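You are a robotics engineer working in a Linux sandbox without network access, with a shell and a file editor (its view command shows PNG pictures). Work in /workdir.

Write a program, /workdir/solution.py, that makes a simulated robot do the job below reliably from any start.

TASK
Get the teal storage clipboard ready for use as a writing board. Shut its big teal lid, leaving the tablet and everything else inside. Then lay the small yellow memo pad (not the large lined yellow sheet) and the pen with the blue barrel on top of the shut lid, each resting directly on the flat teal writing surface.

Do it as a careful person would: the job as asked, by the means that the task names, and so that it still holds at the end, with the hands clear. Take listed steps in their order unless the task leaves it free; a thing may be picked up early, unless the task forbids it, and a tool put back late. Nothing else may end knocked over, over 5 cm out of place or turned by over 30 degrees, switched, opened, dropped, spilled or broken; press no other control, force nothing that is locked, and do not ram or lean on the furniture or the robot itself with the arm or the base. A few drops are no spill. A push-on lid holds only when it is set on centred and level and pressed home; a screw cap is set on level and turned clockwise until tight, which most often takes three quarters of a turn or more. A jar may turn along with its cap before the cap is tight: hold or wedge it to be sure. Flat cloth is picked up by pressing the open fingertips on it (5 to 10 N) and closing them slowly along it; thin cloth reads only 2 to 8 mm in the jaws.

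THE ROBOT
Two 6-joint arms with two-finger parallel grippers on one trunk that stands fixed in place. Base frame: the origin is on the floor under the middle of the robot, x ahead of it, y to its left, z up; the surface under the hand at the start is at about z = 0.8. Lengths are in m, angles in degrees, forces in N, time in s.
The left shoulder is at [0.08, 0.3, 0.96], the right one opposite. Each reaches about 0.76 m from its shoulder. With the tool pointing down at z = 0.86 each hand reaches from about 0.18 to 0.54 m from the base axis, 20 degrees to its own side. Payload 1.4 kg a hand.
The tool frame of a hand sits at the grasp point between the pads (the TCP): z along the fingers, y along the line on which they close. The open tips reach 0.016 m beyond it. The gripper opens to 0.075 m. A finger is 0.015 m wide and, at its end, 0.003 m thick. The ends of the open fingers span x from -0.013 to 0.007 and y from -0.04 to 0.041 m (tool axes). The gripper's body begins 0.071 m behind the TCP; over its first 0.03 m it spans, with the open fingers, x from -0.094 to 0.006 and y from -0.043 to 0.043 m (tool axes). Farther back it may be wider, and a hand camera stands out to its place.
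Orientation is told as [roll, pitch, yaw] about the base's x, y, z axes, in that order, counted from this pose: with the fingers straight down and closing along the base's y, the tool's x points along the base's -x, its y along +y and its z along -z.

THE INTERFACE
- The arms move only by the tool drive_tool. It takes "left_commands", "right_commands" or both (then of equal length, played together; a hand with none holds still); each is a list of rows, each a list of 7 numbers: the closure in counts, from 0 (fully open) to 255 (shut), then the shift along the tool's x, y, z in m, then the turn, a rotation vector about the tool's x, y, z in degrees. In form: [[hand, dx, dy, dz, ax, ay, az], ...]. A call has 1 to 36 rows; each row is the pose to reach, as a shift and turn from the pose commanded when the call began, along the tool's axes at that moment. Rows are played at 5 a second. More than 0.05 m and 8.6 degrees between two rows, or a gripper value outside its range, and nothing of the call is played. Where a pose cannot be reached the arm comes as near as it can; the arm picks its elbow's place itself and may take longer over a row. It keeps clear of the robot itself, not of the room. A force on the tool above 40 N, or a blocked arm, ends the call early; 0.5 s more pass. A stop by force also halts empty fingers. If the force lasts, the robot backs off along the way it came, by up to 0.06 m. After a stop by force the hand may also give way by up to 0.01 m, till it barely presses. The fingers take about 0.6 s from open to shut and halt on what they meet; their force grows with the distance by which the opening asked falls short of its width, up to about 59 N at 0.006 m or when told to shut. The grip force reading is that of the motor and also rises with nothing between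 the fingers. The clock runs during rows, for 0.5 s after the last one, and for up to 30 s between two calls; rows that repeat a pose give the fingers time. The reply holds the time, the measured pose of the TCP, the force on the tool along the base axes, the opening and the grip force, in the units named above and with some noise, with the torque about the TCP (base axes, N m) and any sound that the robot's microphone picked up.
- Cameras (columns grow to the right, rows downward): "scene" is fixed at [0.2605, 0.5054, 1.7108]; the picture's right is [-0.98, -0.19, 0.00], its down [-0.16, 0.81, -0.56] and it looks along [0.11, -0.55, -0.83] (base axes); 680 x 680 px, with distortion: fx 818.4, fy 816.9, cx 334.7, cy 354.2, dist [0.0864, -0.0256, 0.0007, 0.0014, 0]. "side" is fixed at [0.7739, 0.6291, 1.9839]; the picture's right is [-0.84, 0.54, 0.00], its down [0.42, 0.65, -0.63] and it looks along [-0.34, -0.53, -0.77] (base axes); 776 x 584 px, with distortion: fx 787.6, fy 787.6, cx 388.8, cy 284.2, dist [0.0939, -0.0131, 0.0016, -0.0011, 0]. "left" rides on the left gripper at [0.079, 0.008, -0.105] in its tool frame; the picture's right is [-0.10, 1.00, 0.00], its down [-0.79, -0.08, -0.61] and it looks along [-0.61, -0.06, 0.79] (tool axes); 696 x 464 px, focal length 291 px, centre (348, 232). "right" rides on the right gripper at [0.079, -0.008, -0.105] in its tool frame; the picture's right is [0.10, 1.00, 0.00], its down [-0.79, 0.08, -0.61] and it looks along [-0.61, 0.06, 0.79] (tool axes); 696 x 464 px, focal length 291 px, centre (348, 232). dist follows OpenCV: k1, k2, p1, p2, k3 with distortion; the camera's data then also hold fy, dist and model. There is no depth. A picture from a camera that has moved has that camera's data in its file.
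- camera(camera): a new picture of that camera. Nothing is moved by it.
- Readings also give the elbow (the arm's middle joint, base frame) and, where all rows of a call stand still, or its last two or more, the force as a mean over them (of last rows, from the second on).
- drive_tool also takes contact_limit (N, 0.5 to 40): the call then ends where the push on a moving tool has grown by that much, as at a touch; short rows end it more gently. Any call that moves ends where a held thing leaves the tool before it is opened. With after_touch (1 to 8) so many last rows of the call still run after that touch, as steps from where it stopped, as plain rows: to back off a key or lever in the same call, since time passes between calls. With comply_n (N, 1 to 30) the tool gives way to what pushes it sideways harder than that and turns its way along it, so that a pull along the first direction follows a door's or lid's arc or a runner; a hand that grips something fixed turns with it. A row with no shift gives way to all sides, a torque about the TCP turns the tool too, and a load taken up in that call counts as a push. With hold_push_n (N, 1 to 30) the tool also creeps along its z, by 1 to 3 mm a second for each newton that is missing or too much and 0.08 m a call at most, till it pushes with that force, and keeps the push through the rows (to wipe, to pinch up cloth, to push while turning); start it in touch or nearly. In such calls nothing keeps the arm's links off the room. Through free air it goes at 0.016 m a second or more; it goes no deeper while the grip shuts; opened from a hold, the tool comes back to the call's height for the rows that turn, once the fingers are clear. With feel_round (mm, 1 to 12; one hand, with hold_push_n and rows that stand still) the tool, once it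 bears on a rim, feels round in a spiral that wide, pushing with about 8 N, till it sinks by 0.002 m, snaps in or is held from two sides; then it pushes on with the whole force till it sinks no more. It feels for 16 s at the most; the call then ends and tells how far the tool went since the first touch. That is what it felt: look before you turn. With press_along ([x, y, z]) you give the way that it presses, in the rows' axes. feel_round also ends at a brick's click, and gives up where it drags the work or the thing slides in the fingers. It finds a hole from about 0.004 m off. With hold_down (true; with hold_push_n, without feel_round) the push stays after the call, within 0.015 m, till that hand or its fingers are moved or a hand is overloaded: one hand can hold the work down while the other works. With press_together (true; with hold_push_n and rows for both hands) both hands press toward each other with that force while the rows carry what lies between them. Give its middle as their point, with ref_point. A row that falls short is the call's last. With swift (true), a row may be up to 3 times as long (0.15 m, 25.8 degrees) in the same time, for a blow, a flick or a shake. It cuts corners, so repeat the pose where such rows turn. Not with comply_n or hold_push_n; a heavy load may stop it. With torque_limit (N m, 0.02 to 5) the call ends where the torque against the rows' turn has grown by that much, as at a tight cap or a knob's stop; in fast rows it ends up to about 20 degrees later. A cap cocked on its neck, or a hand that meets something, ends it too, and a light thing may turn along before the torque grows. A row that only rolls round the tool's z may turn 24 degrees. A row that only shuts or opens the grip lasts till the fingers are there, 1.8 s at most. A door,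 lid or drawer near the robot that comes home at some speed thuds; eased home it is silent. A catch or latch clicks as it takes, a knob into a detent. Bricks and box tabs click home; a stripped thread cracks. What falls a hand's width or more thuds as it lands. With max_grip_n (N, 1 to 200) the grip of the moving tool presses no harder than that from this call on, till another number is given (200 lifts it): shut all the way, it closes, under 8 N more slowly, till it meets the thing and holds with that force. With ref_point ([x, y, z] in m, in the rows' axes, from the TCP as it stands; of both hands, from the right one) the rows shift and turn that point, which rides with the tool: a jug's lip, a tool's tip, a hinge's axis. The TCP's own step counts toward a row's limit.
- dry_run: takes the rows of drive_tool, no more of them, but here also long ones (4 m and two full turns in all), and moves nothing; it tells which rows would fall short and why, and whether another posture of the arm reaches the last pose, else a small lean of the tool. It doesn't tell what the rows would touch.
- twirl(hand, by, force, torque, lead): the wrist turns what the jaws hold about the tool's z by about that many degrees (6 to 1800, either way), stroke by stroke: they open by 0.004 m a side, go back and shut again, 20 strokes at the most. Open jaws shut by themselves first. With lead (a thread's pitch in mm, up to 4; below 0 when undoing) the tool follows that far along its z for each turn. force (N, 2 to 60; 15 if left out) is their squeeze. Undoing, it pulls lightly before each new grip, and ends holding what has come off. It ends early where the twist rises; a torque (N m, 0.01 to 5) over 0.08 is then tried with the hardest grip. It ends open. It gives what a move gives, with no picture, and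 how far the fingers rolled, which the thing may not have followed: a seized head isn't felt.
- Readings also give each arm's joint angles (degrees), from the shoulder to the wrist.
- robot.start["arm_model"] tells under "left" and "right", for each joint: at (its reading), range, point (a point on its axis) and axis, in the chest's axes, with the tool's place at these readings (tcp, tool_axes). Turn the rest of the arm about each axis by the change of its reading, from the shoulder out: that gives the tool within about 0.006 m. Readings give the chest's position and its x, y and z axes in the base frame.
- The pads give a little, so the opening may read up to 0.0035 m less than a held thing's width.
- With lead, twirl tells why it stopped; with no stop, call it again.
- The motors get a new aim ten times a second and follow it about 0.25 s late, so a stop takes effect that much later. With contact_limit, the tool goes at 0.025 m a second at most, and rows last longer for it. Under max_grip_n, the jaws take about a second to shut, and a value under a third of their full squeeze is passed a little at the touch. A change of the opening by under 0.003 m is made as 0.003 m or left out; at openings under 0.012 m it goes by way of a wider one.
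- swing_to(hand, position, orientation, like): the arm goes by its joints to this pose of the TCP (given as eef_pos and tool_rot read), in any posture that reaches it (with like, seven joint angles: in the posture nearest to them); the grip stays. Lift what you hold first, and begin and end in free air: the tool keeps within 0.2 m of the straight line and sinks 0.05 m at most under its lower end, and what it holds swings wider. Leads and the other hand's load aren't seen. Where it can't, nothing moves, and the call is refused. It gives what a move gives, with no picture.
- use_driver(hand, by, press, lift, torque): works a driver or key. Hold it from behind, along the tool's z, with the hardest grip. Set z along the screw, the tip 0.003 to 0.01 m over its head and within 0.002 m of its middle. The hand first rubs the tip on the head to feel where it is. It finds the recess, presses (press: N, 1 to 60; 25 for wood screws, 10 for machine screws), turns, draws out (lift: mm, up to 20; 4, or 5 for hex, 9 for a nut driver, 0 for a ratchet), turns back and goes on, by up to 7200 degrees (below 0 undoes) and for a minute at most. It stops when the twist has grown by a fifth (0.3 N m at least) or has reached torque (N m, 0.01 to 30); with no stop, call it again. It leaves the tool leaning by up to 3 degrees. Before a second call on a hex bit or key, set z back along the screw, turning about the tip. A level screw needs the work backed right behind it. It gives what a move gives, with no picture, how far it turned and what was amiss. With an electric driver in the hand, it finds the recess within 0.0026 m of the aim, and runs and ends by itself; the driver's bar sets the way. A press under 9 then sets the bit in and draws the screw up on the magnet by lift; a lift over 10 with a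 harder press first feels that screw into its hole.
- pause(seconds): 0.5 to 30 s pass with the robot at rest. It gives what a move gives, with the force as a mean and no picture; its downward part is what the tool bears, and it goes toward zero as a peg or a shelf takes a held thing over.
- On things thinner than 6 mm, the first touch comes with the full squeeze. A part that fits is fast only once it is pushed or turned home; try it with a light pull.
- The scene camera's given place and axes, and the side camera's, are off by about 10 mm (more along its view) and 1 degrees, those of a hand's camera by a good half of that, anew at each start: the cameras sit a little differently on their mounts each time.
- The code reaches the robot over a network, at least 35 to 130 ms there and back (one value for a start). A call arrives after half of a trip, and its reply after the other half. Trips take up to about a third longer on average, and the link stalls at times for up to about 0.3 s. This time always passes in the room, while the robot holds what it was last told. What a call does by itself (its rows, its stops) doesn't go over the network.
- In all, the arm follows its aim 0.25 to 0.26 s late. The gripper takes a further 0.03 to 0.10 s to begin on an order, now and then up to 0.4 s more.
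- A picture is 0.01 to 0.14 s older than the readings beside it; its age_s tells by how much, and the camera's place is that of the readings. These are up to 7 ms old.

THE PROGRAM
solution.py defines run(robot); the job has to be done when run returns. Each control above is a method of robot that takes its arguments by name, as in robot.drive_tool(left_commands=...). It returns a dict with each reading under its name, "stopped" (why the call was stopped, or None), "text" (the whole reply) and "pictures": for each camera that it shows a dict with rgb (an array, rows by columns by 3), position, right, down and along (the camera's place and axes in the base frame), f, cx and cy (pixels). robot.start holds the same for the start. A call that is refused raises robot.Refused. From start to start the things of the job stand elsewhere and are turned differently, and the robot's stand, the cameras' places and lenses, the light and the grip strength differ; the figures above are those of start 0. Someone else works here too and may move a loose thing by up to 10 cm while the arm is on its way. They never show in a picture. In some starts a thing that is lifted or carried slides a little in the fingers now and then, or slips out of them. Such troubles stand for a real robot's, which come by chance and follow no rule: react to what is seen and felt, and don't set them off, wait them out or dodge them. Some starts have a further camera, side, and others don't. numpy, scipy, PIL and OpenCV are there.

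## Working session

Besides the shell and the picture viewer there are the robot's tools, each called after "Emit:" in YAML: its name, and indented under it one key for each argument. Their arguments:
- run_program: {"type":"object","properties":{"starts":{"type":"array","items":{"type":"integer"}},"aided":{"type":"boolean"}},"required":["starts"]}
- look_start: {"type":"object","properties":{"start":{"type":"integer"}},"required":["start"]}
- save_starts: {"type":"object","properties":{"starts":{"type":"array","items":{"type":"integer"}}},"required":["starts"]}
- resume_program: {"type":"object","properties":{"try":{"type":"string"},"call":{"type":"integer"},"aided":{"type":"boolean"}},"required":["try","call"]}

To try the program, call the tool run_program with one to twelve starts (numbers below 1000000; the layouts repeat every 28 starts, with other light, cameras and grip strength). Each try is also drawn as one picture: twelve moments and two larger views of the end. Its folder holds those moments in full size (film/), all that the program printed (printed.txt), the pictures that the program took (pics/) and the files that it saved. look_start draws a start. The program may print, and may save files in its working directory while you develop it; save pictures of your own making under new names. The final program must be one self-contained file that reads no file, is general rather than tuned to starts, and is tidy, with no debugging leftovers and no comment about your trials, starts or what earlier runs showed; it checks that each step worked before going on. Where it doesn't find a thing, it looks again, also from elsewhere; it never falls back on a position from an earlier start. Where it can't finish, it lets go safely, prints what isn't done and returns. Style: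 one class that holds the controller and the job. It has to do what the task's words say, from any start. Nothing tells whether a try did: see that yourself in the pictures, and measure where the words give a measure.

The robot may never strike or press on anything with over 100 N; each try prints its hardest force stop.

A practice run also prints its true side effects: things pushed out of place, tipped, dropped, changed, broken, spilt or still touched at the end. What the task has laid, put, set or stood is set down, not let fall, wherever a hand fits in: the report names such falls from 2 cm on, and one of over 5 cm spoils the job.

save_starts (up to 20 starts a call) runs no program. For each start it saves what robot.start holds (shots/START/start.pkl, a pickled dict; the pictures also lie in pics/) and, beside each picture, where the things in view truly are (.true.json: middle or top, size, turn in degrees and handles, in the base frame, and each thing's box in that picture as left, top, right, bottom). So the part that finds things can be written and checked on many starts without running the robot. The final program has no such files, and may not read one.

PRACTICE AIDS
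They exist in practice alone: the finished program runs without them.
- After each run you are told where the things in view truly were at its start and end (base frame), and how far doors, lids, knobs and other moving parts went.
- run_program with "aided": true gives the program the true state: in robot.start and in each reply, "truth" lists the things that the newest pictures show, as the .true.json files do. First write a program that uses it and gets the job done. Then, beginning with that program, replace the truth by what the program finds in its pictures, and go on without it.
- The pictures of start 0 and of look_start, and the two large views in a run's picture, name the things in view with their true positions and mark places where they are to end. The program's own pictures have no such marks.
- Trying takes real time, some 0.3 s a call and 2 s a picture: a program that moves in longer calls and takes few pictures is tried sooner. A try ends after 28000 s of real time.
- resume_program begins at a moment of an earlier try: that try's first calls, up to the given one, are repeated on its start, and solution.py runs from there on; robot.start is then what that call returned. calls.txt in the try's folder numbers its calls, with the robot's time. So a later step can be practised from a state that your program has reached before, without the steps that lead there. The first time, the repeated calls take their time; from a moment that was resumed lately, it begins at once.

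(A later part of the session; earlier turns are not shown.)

View /workdir/dev/m0.png

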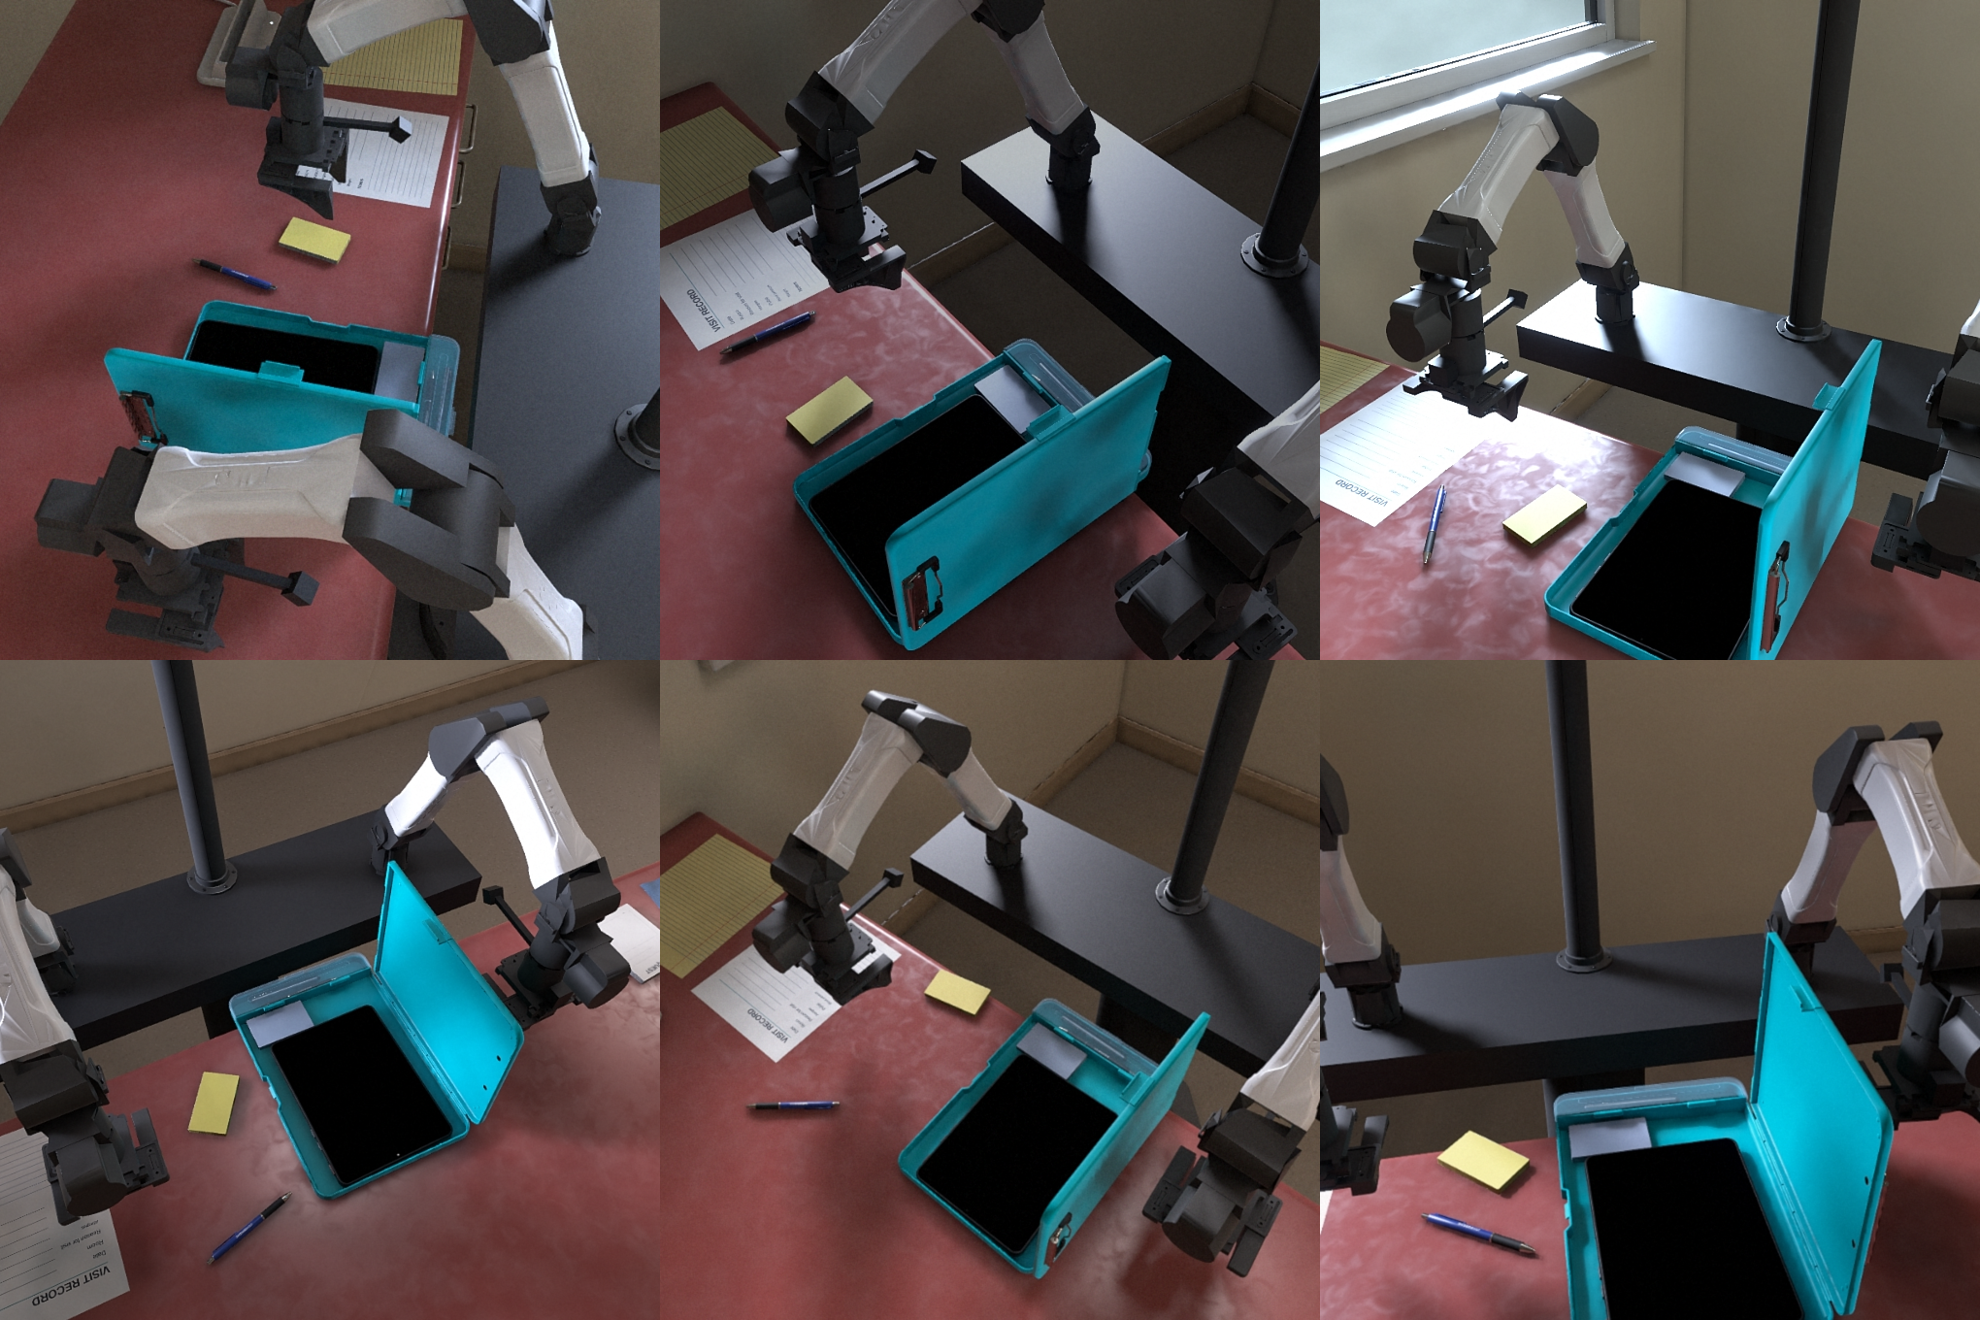

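View /workdir/dev/m1.png

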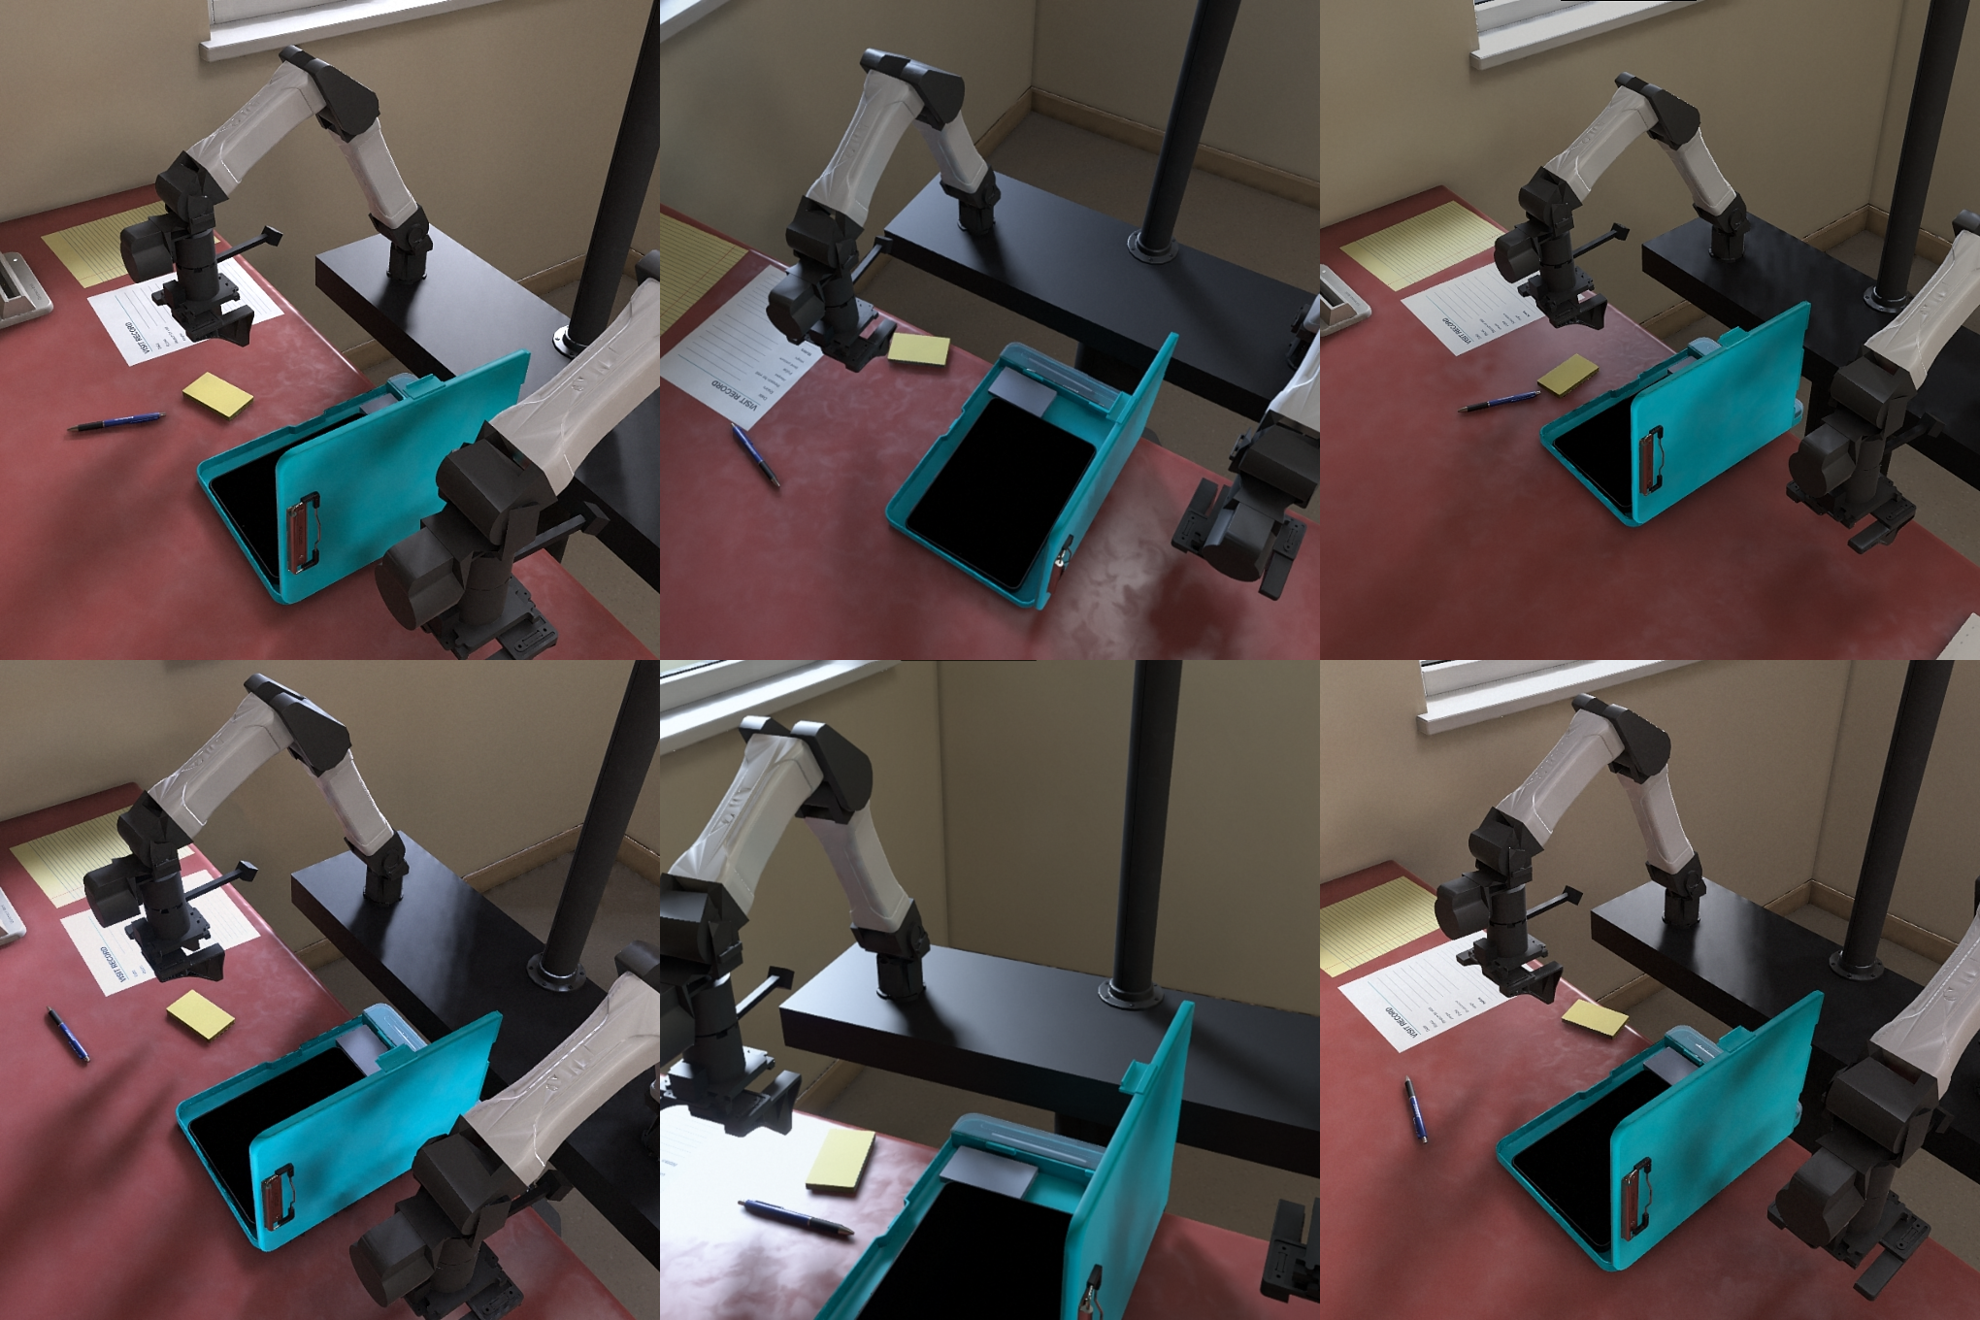

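```bash
cd /workdir; python3 - <<'E'
from PIL import Image
W=Image.new('RGB',(3*600,3*400))
for i,s in enumerate([1,2,3,5,7,9,10,12,13]):
    im=Image.open(f'shots/{s}/pics/000_right.png').convert('RGB').resize((600,400))
    W.paste(im,((i%3)*600,(i//3)*400))
W.save('dev/m0.png')
import pickle
for s in range(14):
    p=pickle.load(open(f'shots/{s}/start.pkl','rb'))['pictures']
    print(s,[(c,q['rgb'].shape[:2],q['f'],q['cx'],q['cy'],'dist' in q) for c,q in p.items()])
E
```

```text
0 [('scene', (680, 680), 818.4, 334.7, 354.2, True), ('right', (464, 696), 291.4, 348.0, 232.0, False), ('left', (464, 696), 291.4, 348.0, 232.0, False), ('side', (584, 776), 787.6, 388.8, 284.2, True)]
1 [('scene', (680, 680), 896.9, 334.7, 354.2, True), ('right', (464, 696), 291.4, 348.0, 232.0, False), ('left', (464, 696), 291.4, 348.0, 232.0, False), ('side', (584, 776), 514.4, 388.8, 284.2, True)]
2 [('scene', (680, 680), 817.9, 334.7, 354.2, True), ('right', (464, 696), 291.4, 348.0, 232.0, False), ('left', (464, 696), 291.4, 348.0, 232.0, False), ('side', (584, 776), 526.1, 388.8, 284.2, True)]
3 [('scene', (680, 680), 681.8, 334.7, 354.2, True), ('right', (464, 696), 291.4, 348.0, 232.0, False), ('left', (464, 696), 291.4, 348.0, 232.0, False), ('side', (584, 776), 787.6, 388.8, 284.2, True)]
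4 [('scene', (680, 680), 759.9, 334.7, 354.2, True), ('right', (464, 696), 291.4, 348.0, 232.0, False), ('left', (464, 696), 291.4, 348.0, 232.0, False), ('side', (584, 776), 529.0, 388.8, 284.2, True)]
5 [('scene', (680, 680), 800.6, 334.7, 354.2, True), ('right', (464, 696), 291.4, 348.0, 232.0, False), ('left', (464, 696), 291.4, 348.0, 232.0, False), ('side', (584, 776), 787.6, 388.8, 284.2, True)]
6 [('scene', (680, 680), 814.3, 334.7, 354.2, True), ('right', (464, 696), 291.4, 348.0, 232.0, False), ('left', (464, 696), 291.4, 348.0, 232.0, False), ('side', (584, 776), 526.5, 388.8, 284.2, True)]
7 [('scene', (680, 680), 748.4, 334.7, 354.2, True), ('right', (464, 696), 291.4, 348.0, 232.0, False), ('left', (464, 696), 291.4, 348.0, 232.0, False), ('side', (584, 776), 507.1, 388.8, 284.2, True)]
8 [('scene', (680, 680), 926.8, 334.7, 354.2, True), ('right', (464, 696), 291.4, 348.0, 232.0, False), ('left', (464, 696), 291.4, 348.0, 232.0, False), ('side', (584, 776), 594.0, 388.8, 284.2, True)]
9 [('scene', (680, 680), 790.9, 334.7, 354.2, True), ('right', (464, 696), 291.4, 348.0, 232.0, False), ('left', (464, 696), 291.4, 348.0, 232.0, False), ('side', (584, 776), 787.6, 388.8, 284.2, True)]
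10 [('scene', (680, 680), 926.8, 334.7, 354.2, True), ('right', (464, 696), 291.4, 348.0, 232.0, False), ('left', (464, 696), 291.4, 348.0, 232.0, False), ('side', (584, 776), 787.6, 388.8, 284.2, True)]
11 [('scene', (680, 680), 769.2, 334.7, 354.2, True), ('right', (464, 696), 291.4, 348.0, 232.0, False), ('left', (464, 696), 291.4, 348.0, 232.0, False), ('side', (584, 776), 534.8, 388.8, 284.2, True)]
12 [('scene', (680, 680), 877.5, 334.7, 354.2, True), ('right', (464, 696), 291.4, 348.0, 232.0, False), ('left', (464, 696), 291.4, 348.0, 232.0, False), ('side', (584, 776), 741.9, 388.8, 284.2, True)]
13 [('scene', (680, 680), 926.8, 334.7, 354.2, True), ('right', (464, 696), 291.4, 348.0, 232.0, False), ('left', (464, 696), 291.4, 348.0, 232.0, False), ('side', (584, 776), 787.6, 388.8, 284.2, True)]
```

View /workdir/dev/m0.png

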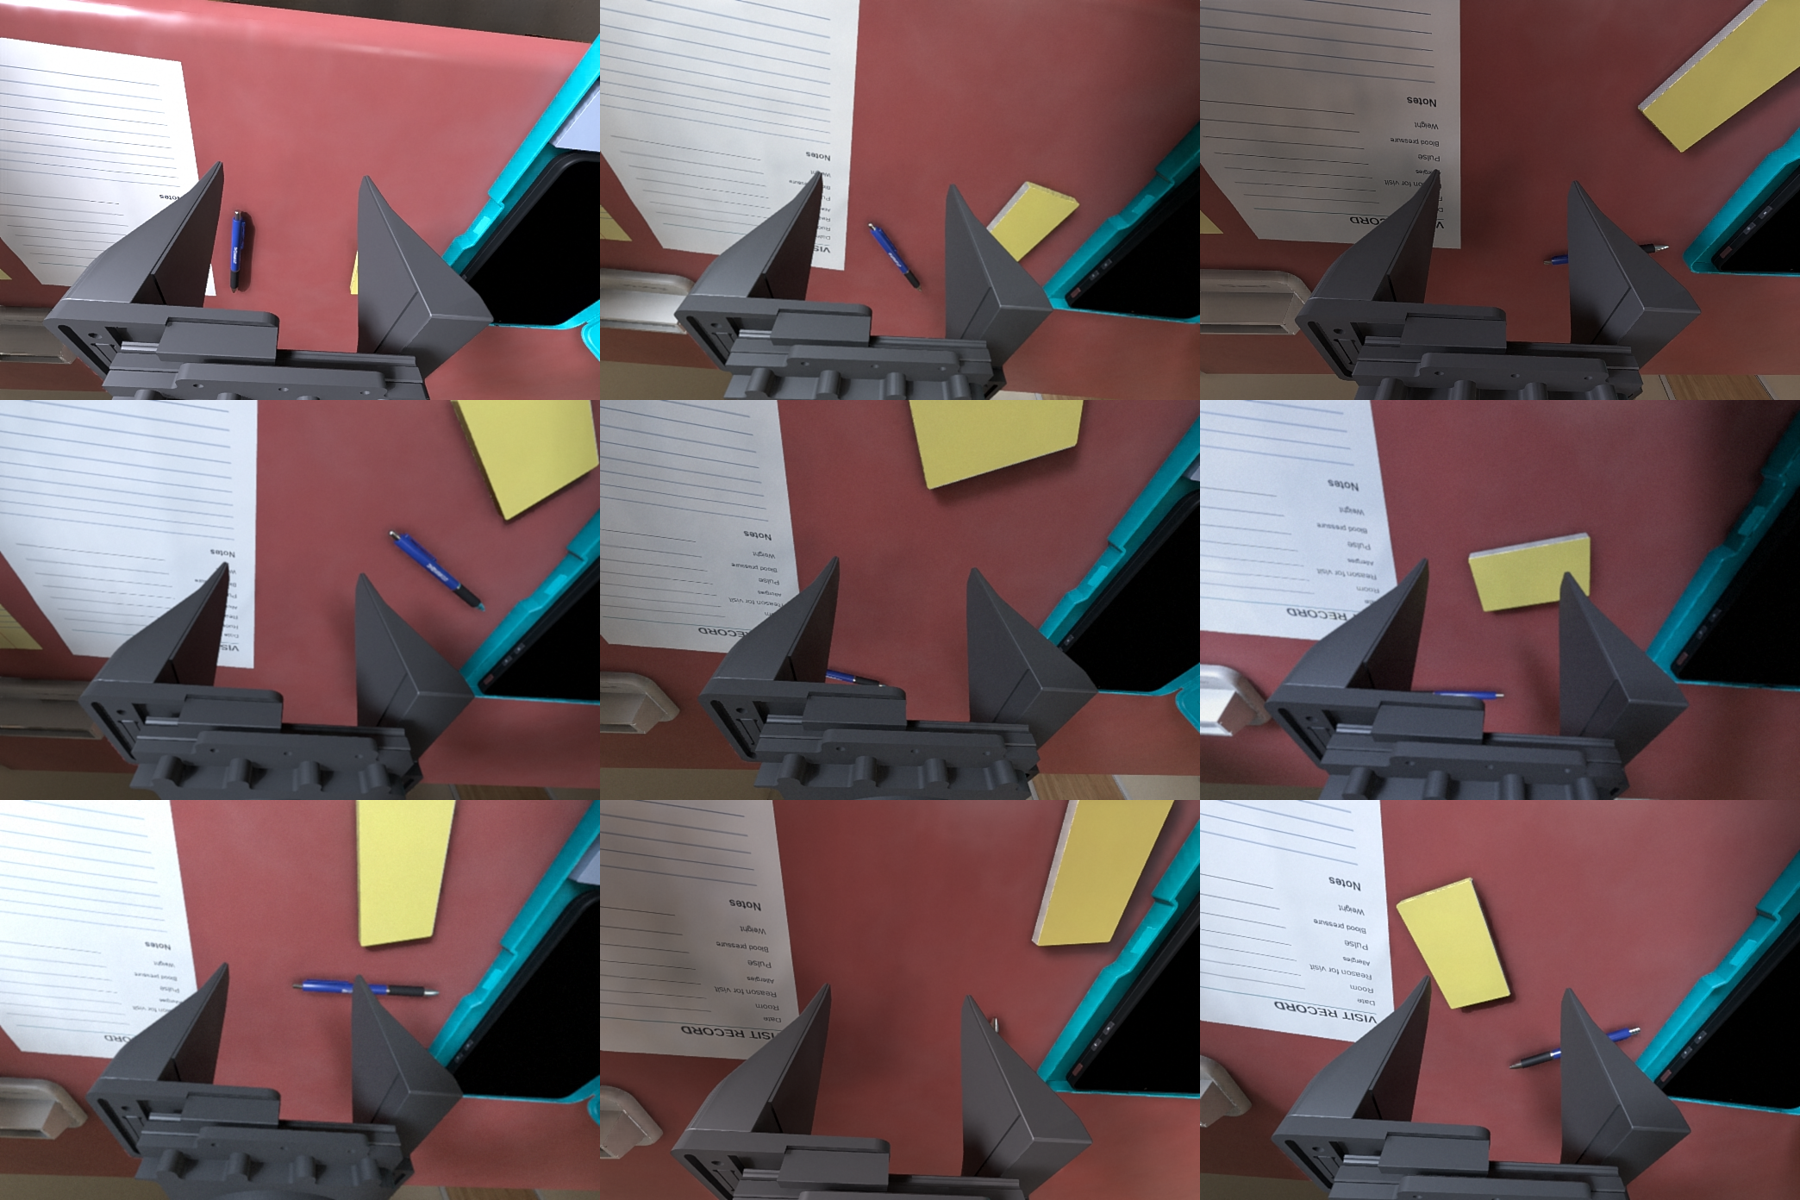

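```bash
cd /workdir; cat > dev/kin.py <<'E'
import numpy as np, pickle
from scipy.spatial.transform import Rotation as Rot
from scipy.optimize import least_squares
DOWN=np.diag([-1.,1.,-1.])
def rpy(r): return Rot.from_euler('xyz',r,degrees=True).as_matrix()@DOWN
def rv(v): return Rot.from_rotvec(v).as_matrix()
class Arm:
    def __init__(s,start,hand):
        m=start['arm_model'][hand]; c=np.array(start['chest position'])
        s.at=np.array(m['at']); s.rng=np.array(m['range']); s.pt=np.array(m['point'])+c; s.ax=np.array(m['axis'])
        s.tcp=np.array(m['tcp'])+c; s.R=np.array(m['tool_axes']).T
    def fk(s,q,joints=False):
        R=np.eye(3);t=np.zeros(3);J=[]
        for i in range(7):
            J.append((R@s.pt[i]+t,R@s.ax[i]))
            Ri=rv(s.ax[i]*np.radians(q[i]-s.at[i]))
            t=t+R@(s.pt[i]-Ri@s.pt[i]);R=R@Ri
        if joints: return R@s.tcp+t,R@s.R,J
        return R@s.tcp+t,R@s.R
    def ik(s,p,R,q0=None):
        q=np.array(s.at if q0 is None else q0,float)
        for it in range(60):
            pp,RR,J=s.fk(q,True)
            e=np.r_[p-pp,0.3*Rot.from_matrix(R@RR.T).as_rotvec()]
            if np.linalg.norm(e)<1e-4: break
            A=np.array([np.r_[np.cross(a,pp-o),0.3*a] for o,a in J]).T
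            d=np.degrees(A.T@np.linalg.solve(A@A.T+1e-4*np.eye(6),e))
            d*=min(1,20/np.abs(d).max())
            q=np.clip(q+d,s.rng[:,0],s.rng[:,1])
        return q,np.linalg.norm(e)
if __name__=='__main__':
    np.set_printoptions(precision=3,suppress=True,linewidth=200)
    st=pickle.load(open('shots/0/start.pkl','rb'))
    a=Arm(st,'right')
    print(a.fk(a.at), rpy(st['right_tool_rot']))
    for x in [.25,.3,.4,.5,.55,.6,.65,.7]:
        for yaw in [0,90]:
            for tilt in [0,5,10,15,20,25,30,35,40,45,50]:
                R=rv([0,-np.radians(tilt),0])@rpy([0,0,yaw])
                q,e=a.ik(np.array([x,-.3,.815]),R)
                if e<1e-3:
                    print(x,yaw,tilt,q);break
E
python3 dev/kin.py
```

```text
(array([ 0.397, -0.301,  0.884]), array([[-1.   , -0.002,  0.003],
       [-0.002,  1.   ,  0.008],
       [-0.003,  0.008, -1.   ]])) [[-1.    -0.002  0.003]
 [-0.002  1.     0.007]
 [-0.003  0.007 -1.   ]]
0.25 0 0 [ -0.002   5.472   0.    139.853  34.675  90.002  -0.001]
0.25 90 0 [ 13.032  -2.834   0.    148.427  34.407  90.002 -76.964]
0.3 0 0 [ -0.002  15.042   0.    127.955  37.001  90.002  -0.001]
0.3 90 0 [ 10.383   7.452   0.    137.562  34.985  90.002 -79.613]
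0.4 0 0 [ -0.002  33.305   0.    100.224  46.471  90.002  -0.001]
0.4 90 0 [  7.376  25.713   0.    112.425  41.863  90.004 -82.618]
0.5 0 0 [-0.003 55.498  0.    60.666 63.836 90.002 -0.002]
0.5 90 0 [  5.704  45.059   0.     79.873  55.067  90.002 -84.292]
0.55 0 5 [-0.003 65.776  0.    40.269 68.952 90.002 -0.002]
0.55 90 0 [  5.124  57.903   0.     56.116  65.98   90.002 -84.872]
0.6 0 15 [-0.003 70.022  0.    31.844 63.131 90.002 -0.002]
0.6 90 5 [  4.78   70.33    0.     32.169  72.514  90.418 -85.235]
0.65 0 25 [-0.003 79.797  0.    13.778 61.409 90.002 -0.002]
0.65 90 15 [  4.592  80.299   0.     13.758  70.926  91.189 -85.572]
0.7 0 40 [-0.003 69.936  0.    39.092 30.97  90.003 -0.002]
0.7 90 30 [  4.512  71.387   0.     37.167  41.521  92.257 -86.088]
```

```bash
cd /workdir; cat > dev/exbase.py <<'E'
import numpy as np, pickle, time
from scipy.spatial.transform import Rotation as Rot
np.set_printoptions(precision=4,suppress=True,linewidth=200)
DOWN=np.diag([-1.,1.,-1.])
def rpy(r): return Rot.from_euler('xyz',r,degrees=True).as_matrix()@DOWN
def rv(v): return Rot.from_rotvec(v).as_matrix()
def unit(v): v=np.asarray(v,float); return v/np.linalg.norm(v)
def frame(z,y):
    z=unit(z); y=np.asarray(y,float); y=unit(y-z*(y@z)); return np.c_[np.cross(y,z),y,z]
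class X:
    def __init__(s,robot):
        s.r=robot; s.last=robot.start; s.log=[]
        s.cmd={h:s.pose(h) for h in('left','right')}; s.g={'left':0,'right':0}
        s.rec('start',robot.start)
    def pose(s,h): return np.array(s.last[h+'_eef_pos']),rpy(s.last[h+'_tool_rot'])
    def rec(s,tag,rep):
        d={k:v for k,v in rep.items() if k!='pictures'}
        d['tag']=tag; d['cmd']=dict(s.cmd)
        if tag.startswith('cam') or tag=='start': d['pictures']={c:dict(p) for c,p in rep['pictures'].items()}
        s.log.append(d)
    def cam(s,c,tag=''):
        rep=s.r.camera(camera=c); s.rec('cam '+tag,rep); s.log[-1]['readings']={k:v for k,v in s.last.items() if k not in('pictures','truth')}; return rep
    def truth(s,rep,name): return [t for t in rep.get('truth',[]) if t['name']==name]
    def go(s,h,way,g=None,step=0.03,turn=7,hold=0,tag='',**kw):
        if g is not None: s.g[h]=g
        p0,R0=s.cmd[h]; rows=[]; p,R=p0,R0
        for p1,R1 in way:
            p1=np.array(p1,float); w=Rot.from_matrix(R.T@R1).as_rotvec()
            n=max(1,int(np.ceil(max(np.linalg.norm(p1-p)/step,np.degrees(np.linalg.norm(w))/turn))))
            for i in range(1,n+1):
                rows.append([s.g[h]]+list(R0.T@(p+(p1-p)*i/n-p0))+list(Rot.from_matrix(R0.T@R@rv(w*i/n)).as_rotvec(degrees=True)))
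            p,R=p1,R1
        rows+= [rows[-1]]*hold
        rows=[[float(v) for v in r] for r in rows]
        t=time.time()
        rep=s.r.drive_tool(**{h+'_commands':rows},**kw); s.last=rep; s.cmd[h]=(p,R); s.rec('go '+tag,rep)
        pm,Rm=s.pose(h)
        print(tag,h,'t',rep['t'],'n',len(rows),'cmd',p,'err',(pm-p)*1000,Rot.from_matrix(Rm@R.T).as_rotvec(degrees=True).round(1),'F',rep[h+'_ft_force'],'gap',rep[h+'_finger_gap'],rep['stopped'],'%.1fs'%(time.time()-t))
        extra=[l for l in rep['text'].split('\n') if not l.startswith(('left_','right_','chest','t:'))]
        if extra: print('    ',extra)
        return rep
    def save(s): pickle.dump(s.log,open('log.pkl','wb'))
E
cat dev/exbase.py > solution.py; cat >> solution.py <<'E'
def run(robot):
    x=X(robot)
    try:
        lid=x.truth(robot.start,'teal clipboard lid')[0]
        pv=np.array(lid['pivot'])
        rep=x.go('right',[((.42,-.3,1.0),rpy([0,0,0]))],tag='up')
        print(rep['text']); print(rep.keys(), type(rep['pictures']), list(rep['pictures']))
        rep=x.cam('right','survey'); print(rep['text'], rep.keys())
        x.go('right',[x.cmd['right']],g=128,tag='half'); x.cam('right','half')
        x.go('right',[x.cmd['right']],g=255,tag='shut'); x.cam('right','shut')
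        x.go('right',[x.cmd['right']],g=0,tag='open')
        def at(a,r=0.2,off=0.0):
            a=np.radians(a); u=np.array([0,-np.cos(a),np.sin(a)]); n=np.array([0,np.sin(a),np.cos(a)])
            k=a/np.radians(90)
            R=frame([.3,-.3-.5*k,-.93+.45*k],[1,1,0])
            return pv+np.array([-.02,0,0])+r*u+(0.014+off)*n-0.016*R[:,2],R
        p,R=at(91,off=.04)
        x.go('left',[((.38,.3,1.02),rpy([0,0,0])),((p[0],.26,p[2]),R),(p,R)],g=255,tag='behind')
        x.cam('left'); x.cam('side')
        for a in [85,75,65,55,45,35,25,15,8]:
            x.go('left',[at(a)],step=.01,tag='a%d'%a)
            rep=x.cam('side'); print('   lid',[t['now'] for t in x.truth(rep,'teal clipboard lid')],[t['now'] for t in x.truth(rep,'teal clipboard latch')],[t['centre'] for t in x.truth(rep,'teal storage clipboard')])
        x.cam('right');x.cam('left')
    finally: x.save()
E
```

```text
(no output)
```

Emit:
run_program:
  starts: [0]
  aided: true

```text
start 0: the program ran to its end; ended at 24 s after 30 calls; force stops 0; side effects: none; picture: runs/002_start0/film.png
truly, at the start (base frame, m): teal clipboard lid middle [0.399, 0.132, 0.941], turned to 91.0 degrees (shut 0.0, open 110.0); memo pad middle [0.422, -0.275, 0.804], turned 168.0 degrees; teal clipboard writing board top [0.385, 0.134, 0.941], turned 89.0 degrees; blue ballpoint pen middle [0.531, -0.188, 0.805], turned -12.0 degrees; blue pen button middle [0.463, -0.174, 0.805], slid to -0.0 (shut 0.0, open 0.005); visit form middle [0.395, -0.492, 0.8], its own corners [[0.259, -0.379, 0.8], [0.252, -0.595, 0.801], [0.531, -0.605, 0.8], [0.538, -0.389, 0.8]], 100% lying open; teal clipboard clip middle [0.521, 0.135, 0.941], turned to -0.0 degrees (shut 0.0, open 50.0);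 tablet volume-down key middle [0.457, -0.094, 0.812], slid to -0.0 (shut 0.0, open 0.001); tablet volume-up key middle [0.479, -0.094, 0.812], slid to -0.0 (shut 0.0, open 0.001); teal clipboard latch middle [0.375, 0.121, 1.063], turned to -0.0 degrees (shut 0.0, open 30.0); tablet power key middle [0.517, -0.094, 0.812], slid to -0.0 (shut 0.0, open 0.001); lab request pad middle [0.375, 0.565, 0.805], turned -84.0 degrees; memo pad middle [0.263, -0.059, 0.807], turned -91.0 degrees; tablet middle [0.42, -0.002, 0.81], turned -90.0 degrees; teal storage clipboard middle [0.371, -0.002, 0.814], turned -91.0 degrees; pen pot middle [0.665, 0.47, 0.849], turned -90.0 degrees
truly, at the end (base frame, m): teal clipboard lid middle [0.396, -0.003, 0.826], turned to -0.0 degrees (shut 0.0, open 110.0); memo pad middle [0.422, -0.275, 0.804], turned 168.0 degrees; teal clipboard writing board top [0.383, -0.003, 0.828], turned -91.0 degrees; blue ballpoint pen middle [0.531, -0.188, 0.805], turned -12.0 degrees; teal storage clipboard middle [0.371, -0.002, 0.814], turned -91.0 degrees; teal clipboard latch middle [0.371, -0.124, 0.812], turned to -0.0 degrees (shut 0.0, open 30.0); teal clipboard clip middle [0.518, -0.005, 0.831], turned to -0.0 degrees (shut 0.0, open 50.0); blue pen button middle [0.463, -0.174, 0.805], slid to -0.0 (shut 0.0, open 0.005); black ballpoint pen middle [0.22, -0.011, 0.808], turned -90.0 degrees; teal clipboard pen flap middle [0.208, 0.0, 0.825], turned to -0.0 degrees (shut 0.0, open 91.0); touch stylus middle [0.201, -0.021, 0.807], turned 88.0 degrees; black pen button middle [0.219, 0.059, 0.808], slid to -0.0 (shut 0.0, open 0.005); visit form middle [0.395, -0.492, 0.8], its own corners [[0.259, -0.379, 0.8], [0.252, -0.595, 0.801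], [0.531, -0.605, 0.8], [0.538, -0.389, 0.8]], 100% lying open
truly, parts that move: teal clipboard lid turns from 0 (shut) to 110 (open) degrees: 91 at the start, -0 to 91 on the way, -0 at the end; blue pen button slides from 0 (shut) to 5 (open) mm: -0 at the start, -0 to -0 on the way, -0 at the end; teal clipboard clip turns from 0 (shut) to 50 (open) degrees: -0 at the start, -0 to -0 on the way, -0 at the end; tablet volume-down key slides from 0 (shut) to 1 (open) mm: -0 at the start, -0 to -0 on the way, -0 at the end; tablet volume-up key slides from 0 (shut) to 1 (open) mm: -0 at the start, -0 to -0 on the way, -0 at the end; teal clipboard latch turns from 0 (shut) to 30 (open) degrees: -0 at the start, -0 to -0 on the way, -0 at the end; tablet power key slides from 0 (shut) to 1 (open) mm: -0 at the start, -0 to -0 on the way, -0 at the end; teal clipboard pen flap turns from 0 (shut) to 91 (open) degrees: -0 at the start, -0 to -0 on the way, -0 at the end
z of: [0.0, 0.0]"]
behind left t 9.6 n 20 cmd [0.3731 0.1916 1.0238] err [ 1.9874 -0.2059  0.2345] [-0.3  0.2 -0.2] F [3.7, 2.6, 1.6] gap 0.0 None 3.6s
     ["left joints allow a turn about the tool's z of: [70.0, -170.0]"]
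a85 left t 11.8 n 7 cmd [0.3731 0.1303 1.0258] err [-0.6527  0.5498 -1.287 ] [ 0.   0.3 -0.3] F [0.9, 1.2, 0.5] gap 0.0 None 2.1s
     ["left joints allow a turn about the tool's z of: [90.0, -150.0]"]
   lid [85.6] [-0.0] [[0.371, -0.002, 0.814]]
a75 left t 13.2 n 4 cmd [0.373  0.0948 1.0231] err [-1.6728  1.8313 -0.809 ] [-0.3  0.  -0.2] F [-1.4, 0.4, -0.8] gap 0.0 None 2.1s
     ["left joints allow a turn about the tool's z of: [100.0, -140.0]"]
   lid [58.0] [-0.0] [[0.371, -0.002, 0.814]]
a65 left t 14.7 n 4 cmd [0.3729 0.0604 1.0144] err [-1.5208  1.9424 -1.4212] [-0.  -0.2 -0.2] F [-2.4, 1.6, -2.3] gap 0.0 None 1.2s
     ["left joints allow a turn about the tool's z of: [100.0, -130.0]", 'heard: click']
   lid [-0.0] [-0.0] [[0.371, -0.002, 0.814]]
a55 left t 16.1 n 4 cmd [0.3729 0.028  1.    ] err [-0.7997  1.3522  1.104 ] [-0.2 -0.2 -0.1] F [-4.6, 3.3, -4.0] gap 0.0 None 1.1s
     ["left joints allow a turn about the tool's z of: [110.0, -130.0]"]
   lid [-0.0] [-0.0] [[0.371, -0.002, 0.814]]
a45 left t 17.6 n 4 cmd [ 0.3729 -0.0012  0.9803] err [0.7893 1.2914 1.2192] [ 0.  -0.2 -0.1] F [-5.6, 5.2, -2.5] gap 0.0 None 1.0s
     ["left joints allow a turn about the tool's z of: [110.0, -120.0]"]
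   lid [-0.0] [-0.0] [[0.371, -0.002, 0.814]]
a35 left t 19.1 n 4 cmd [ 0.373  -0.0265  0.9559] err [-1.053   0.7821  2.1149] [-0.6 -0.2 -0.5] F [-4.1, 3.7, 0.4] gap 0.0 None 1.1s
     ["left joints allow a turn about the tool's z of: [120.0, -120.0]"]
   lid [-0.0] [-0.0] [[0.371, -0.002, 0.814]]
a25 left t 20.5 n 4 cmd [ 0.373  -0.0471  0.9276] err [0.4756 0.1657 2.4368] [-0.3 -0.4 -0.1] F [-2.8, 3.2, -1.0] gap 0.0 None 1.1s
     ["left joints allow a turn about the tool's z of: [120.0, -120.0]"]
   lid [-0.0] [-0.0] [[0.371, -0.002, 0.814]]
a15 left t 22.0 n 4 cmd [ 0.3731 -0.0623  0.8962] err [0.3788 0.5277 2.9087] [-0.3 -0.1 -0.2] F [-5.0, 6.6, -0.5] gap 0.0 None 1.0s
     ["left joints allow a turn about the tool's z of: [120.0, -120.0]"]
   lid [-0.0] [-0.0] [[0.371, -0.002, 0.814]]
a8 left t 23.2 n 3 cmd [ 0.3732 -0.0696  0.8729] err [-0.1018  0.5961  3.5669] [-0.2 -0.2 -0.1] F [-6.0, 7.5, -0.7] gap 0.0 None 0.9s
     ["left joints allow a turn about the tool's z of: [120.0, -110.0]"]
   lid [-0.0] [-0.0] [[0.371, -0.002, 0.814]]
```

```bash
cd /workdir; ls -R runs/002_start0 | head -70; head -60 runs/002_start0/printed.txt; head -5 runs/002_start0/calls.txt | cut -c1-300
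```

```text
runs/002_start0:
calls.txt
film
film.png
log.pkl
pics
printed.txt
solution.py

runs/002_start0/film:
00_0s.png
01_0s.png
02_5s.png
03_5s.png
04_12s.png
05_12s.png
06_18s.png
07_18s.png
08_23s.png
09_23s.png
10_24s.png
11_24s.png

runs/002_start0/pics:
000_left.json
000_left.png
000_right.json
000_right.png
000_scene.json
000_scene.png
000_side.json
000_side.png
002_right.json
002_right.png
004_right.json
004_right.png
006_right.json
006_right.png
010_left.json
010_left.png
011_side.json
011_side.png
014_side.json
014_side.png
016_side.json
016_side.png
018_side.json
018_side.png
020_side.json
020_side.png
023_side.json
023_side.png
025_side.json
025_side.png
027_side.json
027_side.png
029_side.json
029_side.png
032_side.json
032_side.png
033_right.json
033_right.png
034_left.json
034_left.png
up right t 1.5 n 4 cmd [ 0.42 -0.3   1.  ] err [-2.2 -1.2 -0.7] [ 0.  -0.8  0.1] F [-9.7, -0.9, -4.4] gap 0.075 None 1.2s
     ["right joints allow a turn about the tool's z of: [0.0, 0.0]"]
t: 1.5
left_eef_pos: [0.3986, 0.2972, 0.8858]
left_tool_rot: [-0.2, -0.5, -0.7]
left_ft_force: [-0.4, -0.6, -0.1]
left_ft_torque: [0.01, 0.01, 0.01]
left_finger_gap: 0.075
left_gripper_force: 0.0
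left_joint angles: [0.4, 26.6, 0.0, 93.2, 59.7, 89.8, -0.3]
left_elbow: [0.1981, 0.2989, 1.1959]
right_eef_pos: [0.4178, -0.3012, 0.9993]
right_tool_rot: [0.0, -0.8, 0.1]
right_ft_force: [-9.7, -0.9, -4.4]
right_ft_torque: [0.02, -0.06, 0.02]
right_finger_gap: 0.075
right_gripper_force: 0.0
right_joint angles: [-0.2, 29.8, 0.0, 62.3, 87.1, 90.0, -0.3]
right_elbow: [0.211, -0.301, 1.189]
right joints allow a turn about the tool's z of: [0.0, 0.0]
chest position: [0.0001, 0.0, 0.9599]
chest axes: [[1.0, 0.0, 0.0], [0.0, 1.0, 0.0], [0.0, 0.0, 1.0]]
dict_keys(['stopped', 'text', 't', 'left_eef_pos', 'left_tool_rot', 'left_ft_force', 'left_ft_torque', 'left_finger_gap', 'left_gripper_force', 'left_joint angles', 'left_elbow', 'right_eef_pos', 'right_tool_rot', 'right_ft_force', 'right_ft_torque', 'right_finger_gap', 'right_gripper_force', 'right_joint angles', 'right_elbow', "right joints allow a turn about the tool's z of", 'chest position', 'chest axes', 'truth', 'pictures']) <class 'dict'> []
taken dict_keys(['stopped', 'text', 'taken', 'truth', 'pictures'])
half right t 2.8 n 1 cmd [ 0.42 -0.3   1.  ] err [-1.7 -0.9  0.1] [ 0.1 -0.9  0.2] F [-5.8, -1.2, -2.2] gap 0.037 None 0.8s
     ["right joints allow a turn about the tool's z of: [0.0, 0.0]"]
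shut right t 3.8 n 1 cmd [ 0.42 -0.3   1.  ] err [-1.7 -0.9 -0.2] [ 0.1 -0.8  0.2] F [-6.1, -0.2, -2.7] gap 0.0 None 0.8s
     ["right joints allow a turn about the tool's z of: [0.0, 0.0]"]
open right t 5.1 n 1 cmd [ 0.42 -0.3   1.  ] err [-1.3 -0.8 -0.4] [ 0.1 -0.8  0.2] F [-6.0, 0.5, -2.5] gap 0.075 None 0.9s
     ["right joints allow a turn about the tool's z of: [0.0, 0.0]"]
behind left t 9.6 n 20 cmd [0.3731 0.1916 1.0238] err [ 1.9874 -0.2059  0.2345] [-0.3  0.2 -0.2] F [3.7, 2.6, 1.6] gap 0.0 None 3.6s
     ["left joints allow a turn about the tool's z of: [70.0, -170.0]"]
a85 left t 11.8 n 7 cmd [0.3731 0.1303 1.0258] err [-0.6527  0.5498 -1.287 ] [ 0.   0.3 -0.3] F [0.9, 1.2, 0.5] gap 0.0 None 2.1s
     ["left joints allow a turn about the tool's z of: [90.0, -150.0]"]
   lid [85.6] [-0.0] [[0.371, -0.002, 0.814]]
a75 left t 13.2 n 4 cmd [0.373  0.0948 1.0231] err [-1.6728  1.8313 -0.809 ] [-0.3  0.  -0.2] F [-1.4, 0.4, -0.8] gap 0.0 None 2.1s
     ["left joints allow a turn about the tool's z of: [100.0, -140.0]"]
   lid [58.0] [-0.0] [[0.371, -0.002, 0.814]]
a65 left t 14.7 n 4 cmd [0.3729 0.0604 1.0144] err [-1.5208  1.9424 -1.4212] [-0.  -0.2 -0.2] F [-2.4, 1.6, -2.3] gap 0.0 None 1.2s
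     ["left joints allow a turn about the tool's z of: [100.0, -130.0]", 'heard: click']
   lid [-0.0] [-0.0] [[0.371, -0.002, 0.814]]
a55 left t 16.1 n 4 cmd [0.3729 0.028  1.    ] err [-0.7997  1.3522  1.104 ] [-0.2 -0.2 -0.1] F [-4.6, 3.3, -4.0] gap 0.0 None 1.1s
     ["left joints allow a turn about the tool's z of: [110.0, -130.0]"]
   lid [-0.0] [-0.0] [[0.371, -0.002, 0.814]]
a45 left t 17.6 n 4 cmd [ 0.3729 -0.0012  0.9803] err [0.7893 1.2914 1.2192] [ 0.  -0.2 -0.1] F [-5.6, 5.2, -2.5] gap 0.0 None 1.0s
     ["left joints allow a turn about the tool's z of: [110.0, -120.0]"]
   lid [-0.0] [-0.0] [[0.371, -0.002, 0.814]]
a35 left t 19.1 n 4 cmd [ 0.373  -0.0265  0.9559] err [-1.053   0.7821  2.1149] [-0.6 -0.2 -0.5] F [-4.1, 3.7, 0.4] gap 0.0 None 1.1s
     ["left joints allow a turn about the tool's z of: [120.0, -120.0]"]
   lid [-0.0] [-0.0] [[0.371, -0.002, 0.814]]
a25 left t 20.5 n 4 cmd [ 0.373  -0.0471  0.9276] err [0.4756 0.1657 2.4368] [-0.3 -0.4 -0.1] F [-2.8, 3.2, -1.0] gap 0.0 None 1.1s
     ["left joints allow a turn about the tool's z of: [120.0, -120.0]"]
   lid [-0.0] [-0.0] [[0.371, -0.002, 0.814]]
a15 left t 22.0 n 4 cmd [ 0.3731 -0.0623  0.8962] err [0.3788 0.5277 2.9087] [-0.3 -0.1 -0.2] F [-5.0, 6.6, -0.5] gap 0.0 None 1.0s
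     ["left joints allow a turn about the tool's z of: [120.0, -120.0]"]
   lid [-0.0] [-0.0] [[0.371, -0.002, 0.814]]
a8 left t 23.2 n 3 cmd [ 0.3732 -0.0696  0.8729] err [-0.1018  0.5961  3.5669] [-0.2 -0.2 -0.1] F [-6.0, 7.5, -0.7] gap 0.0 None 0.9s
     ["left joints allow a turn about the tool's z of: [120.0, -110.0]"]
   lid [-0.0] [-0.0] [[0.371, -0.002, 0.814]]
1 1.5 s drive_tool
2 1.6 s camera
3 2.8 s drive_tool
4 2.8 s camera
5 3.8 s drive_tool
```

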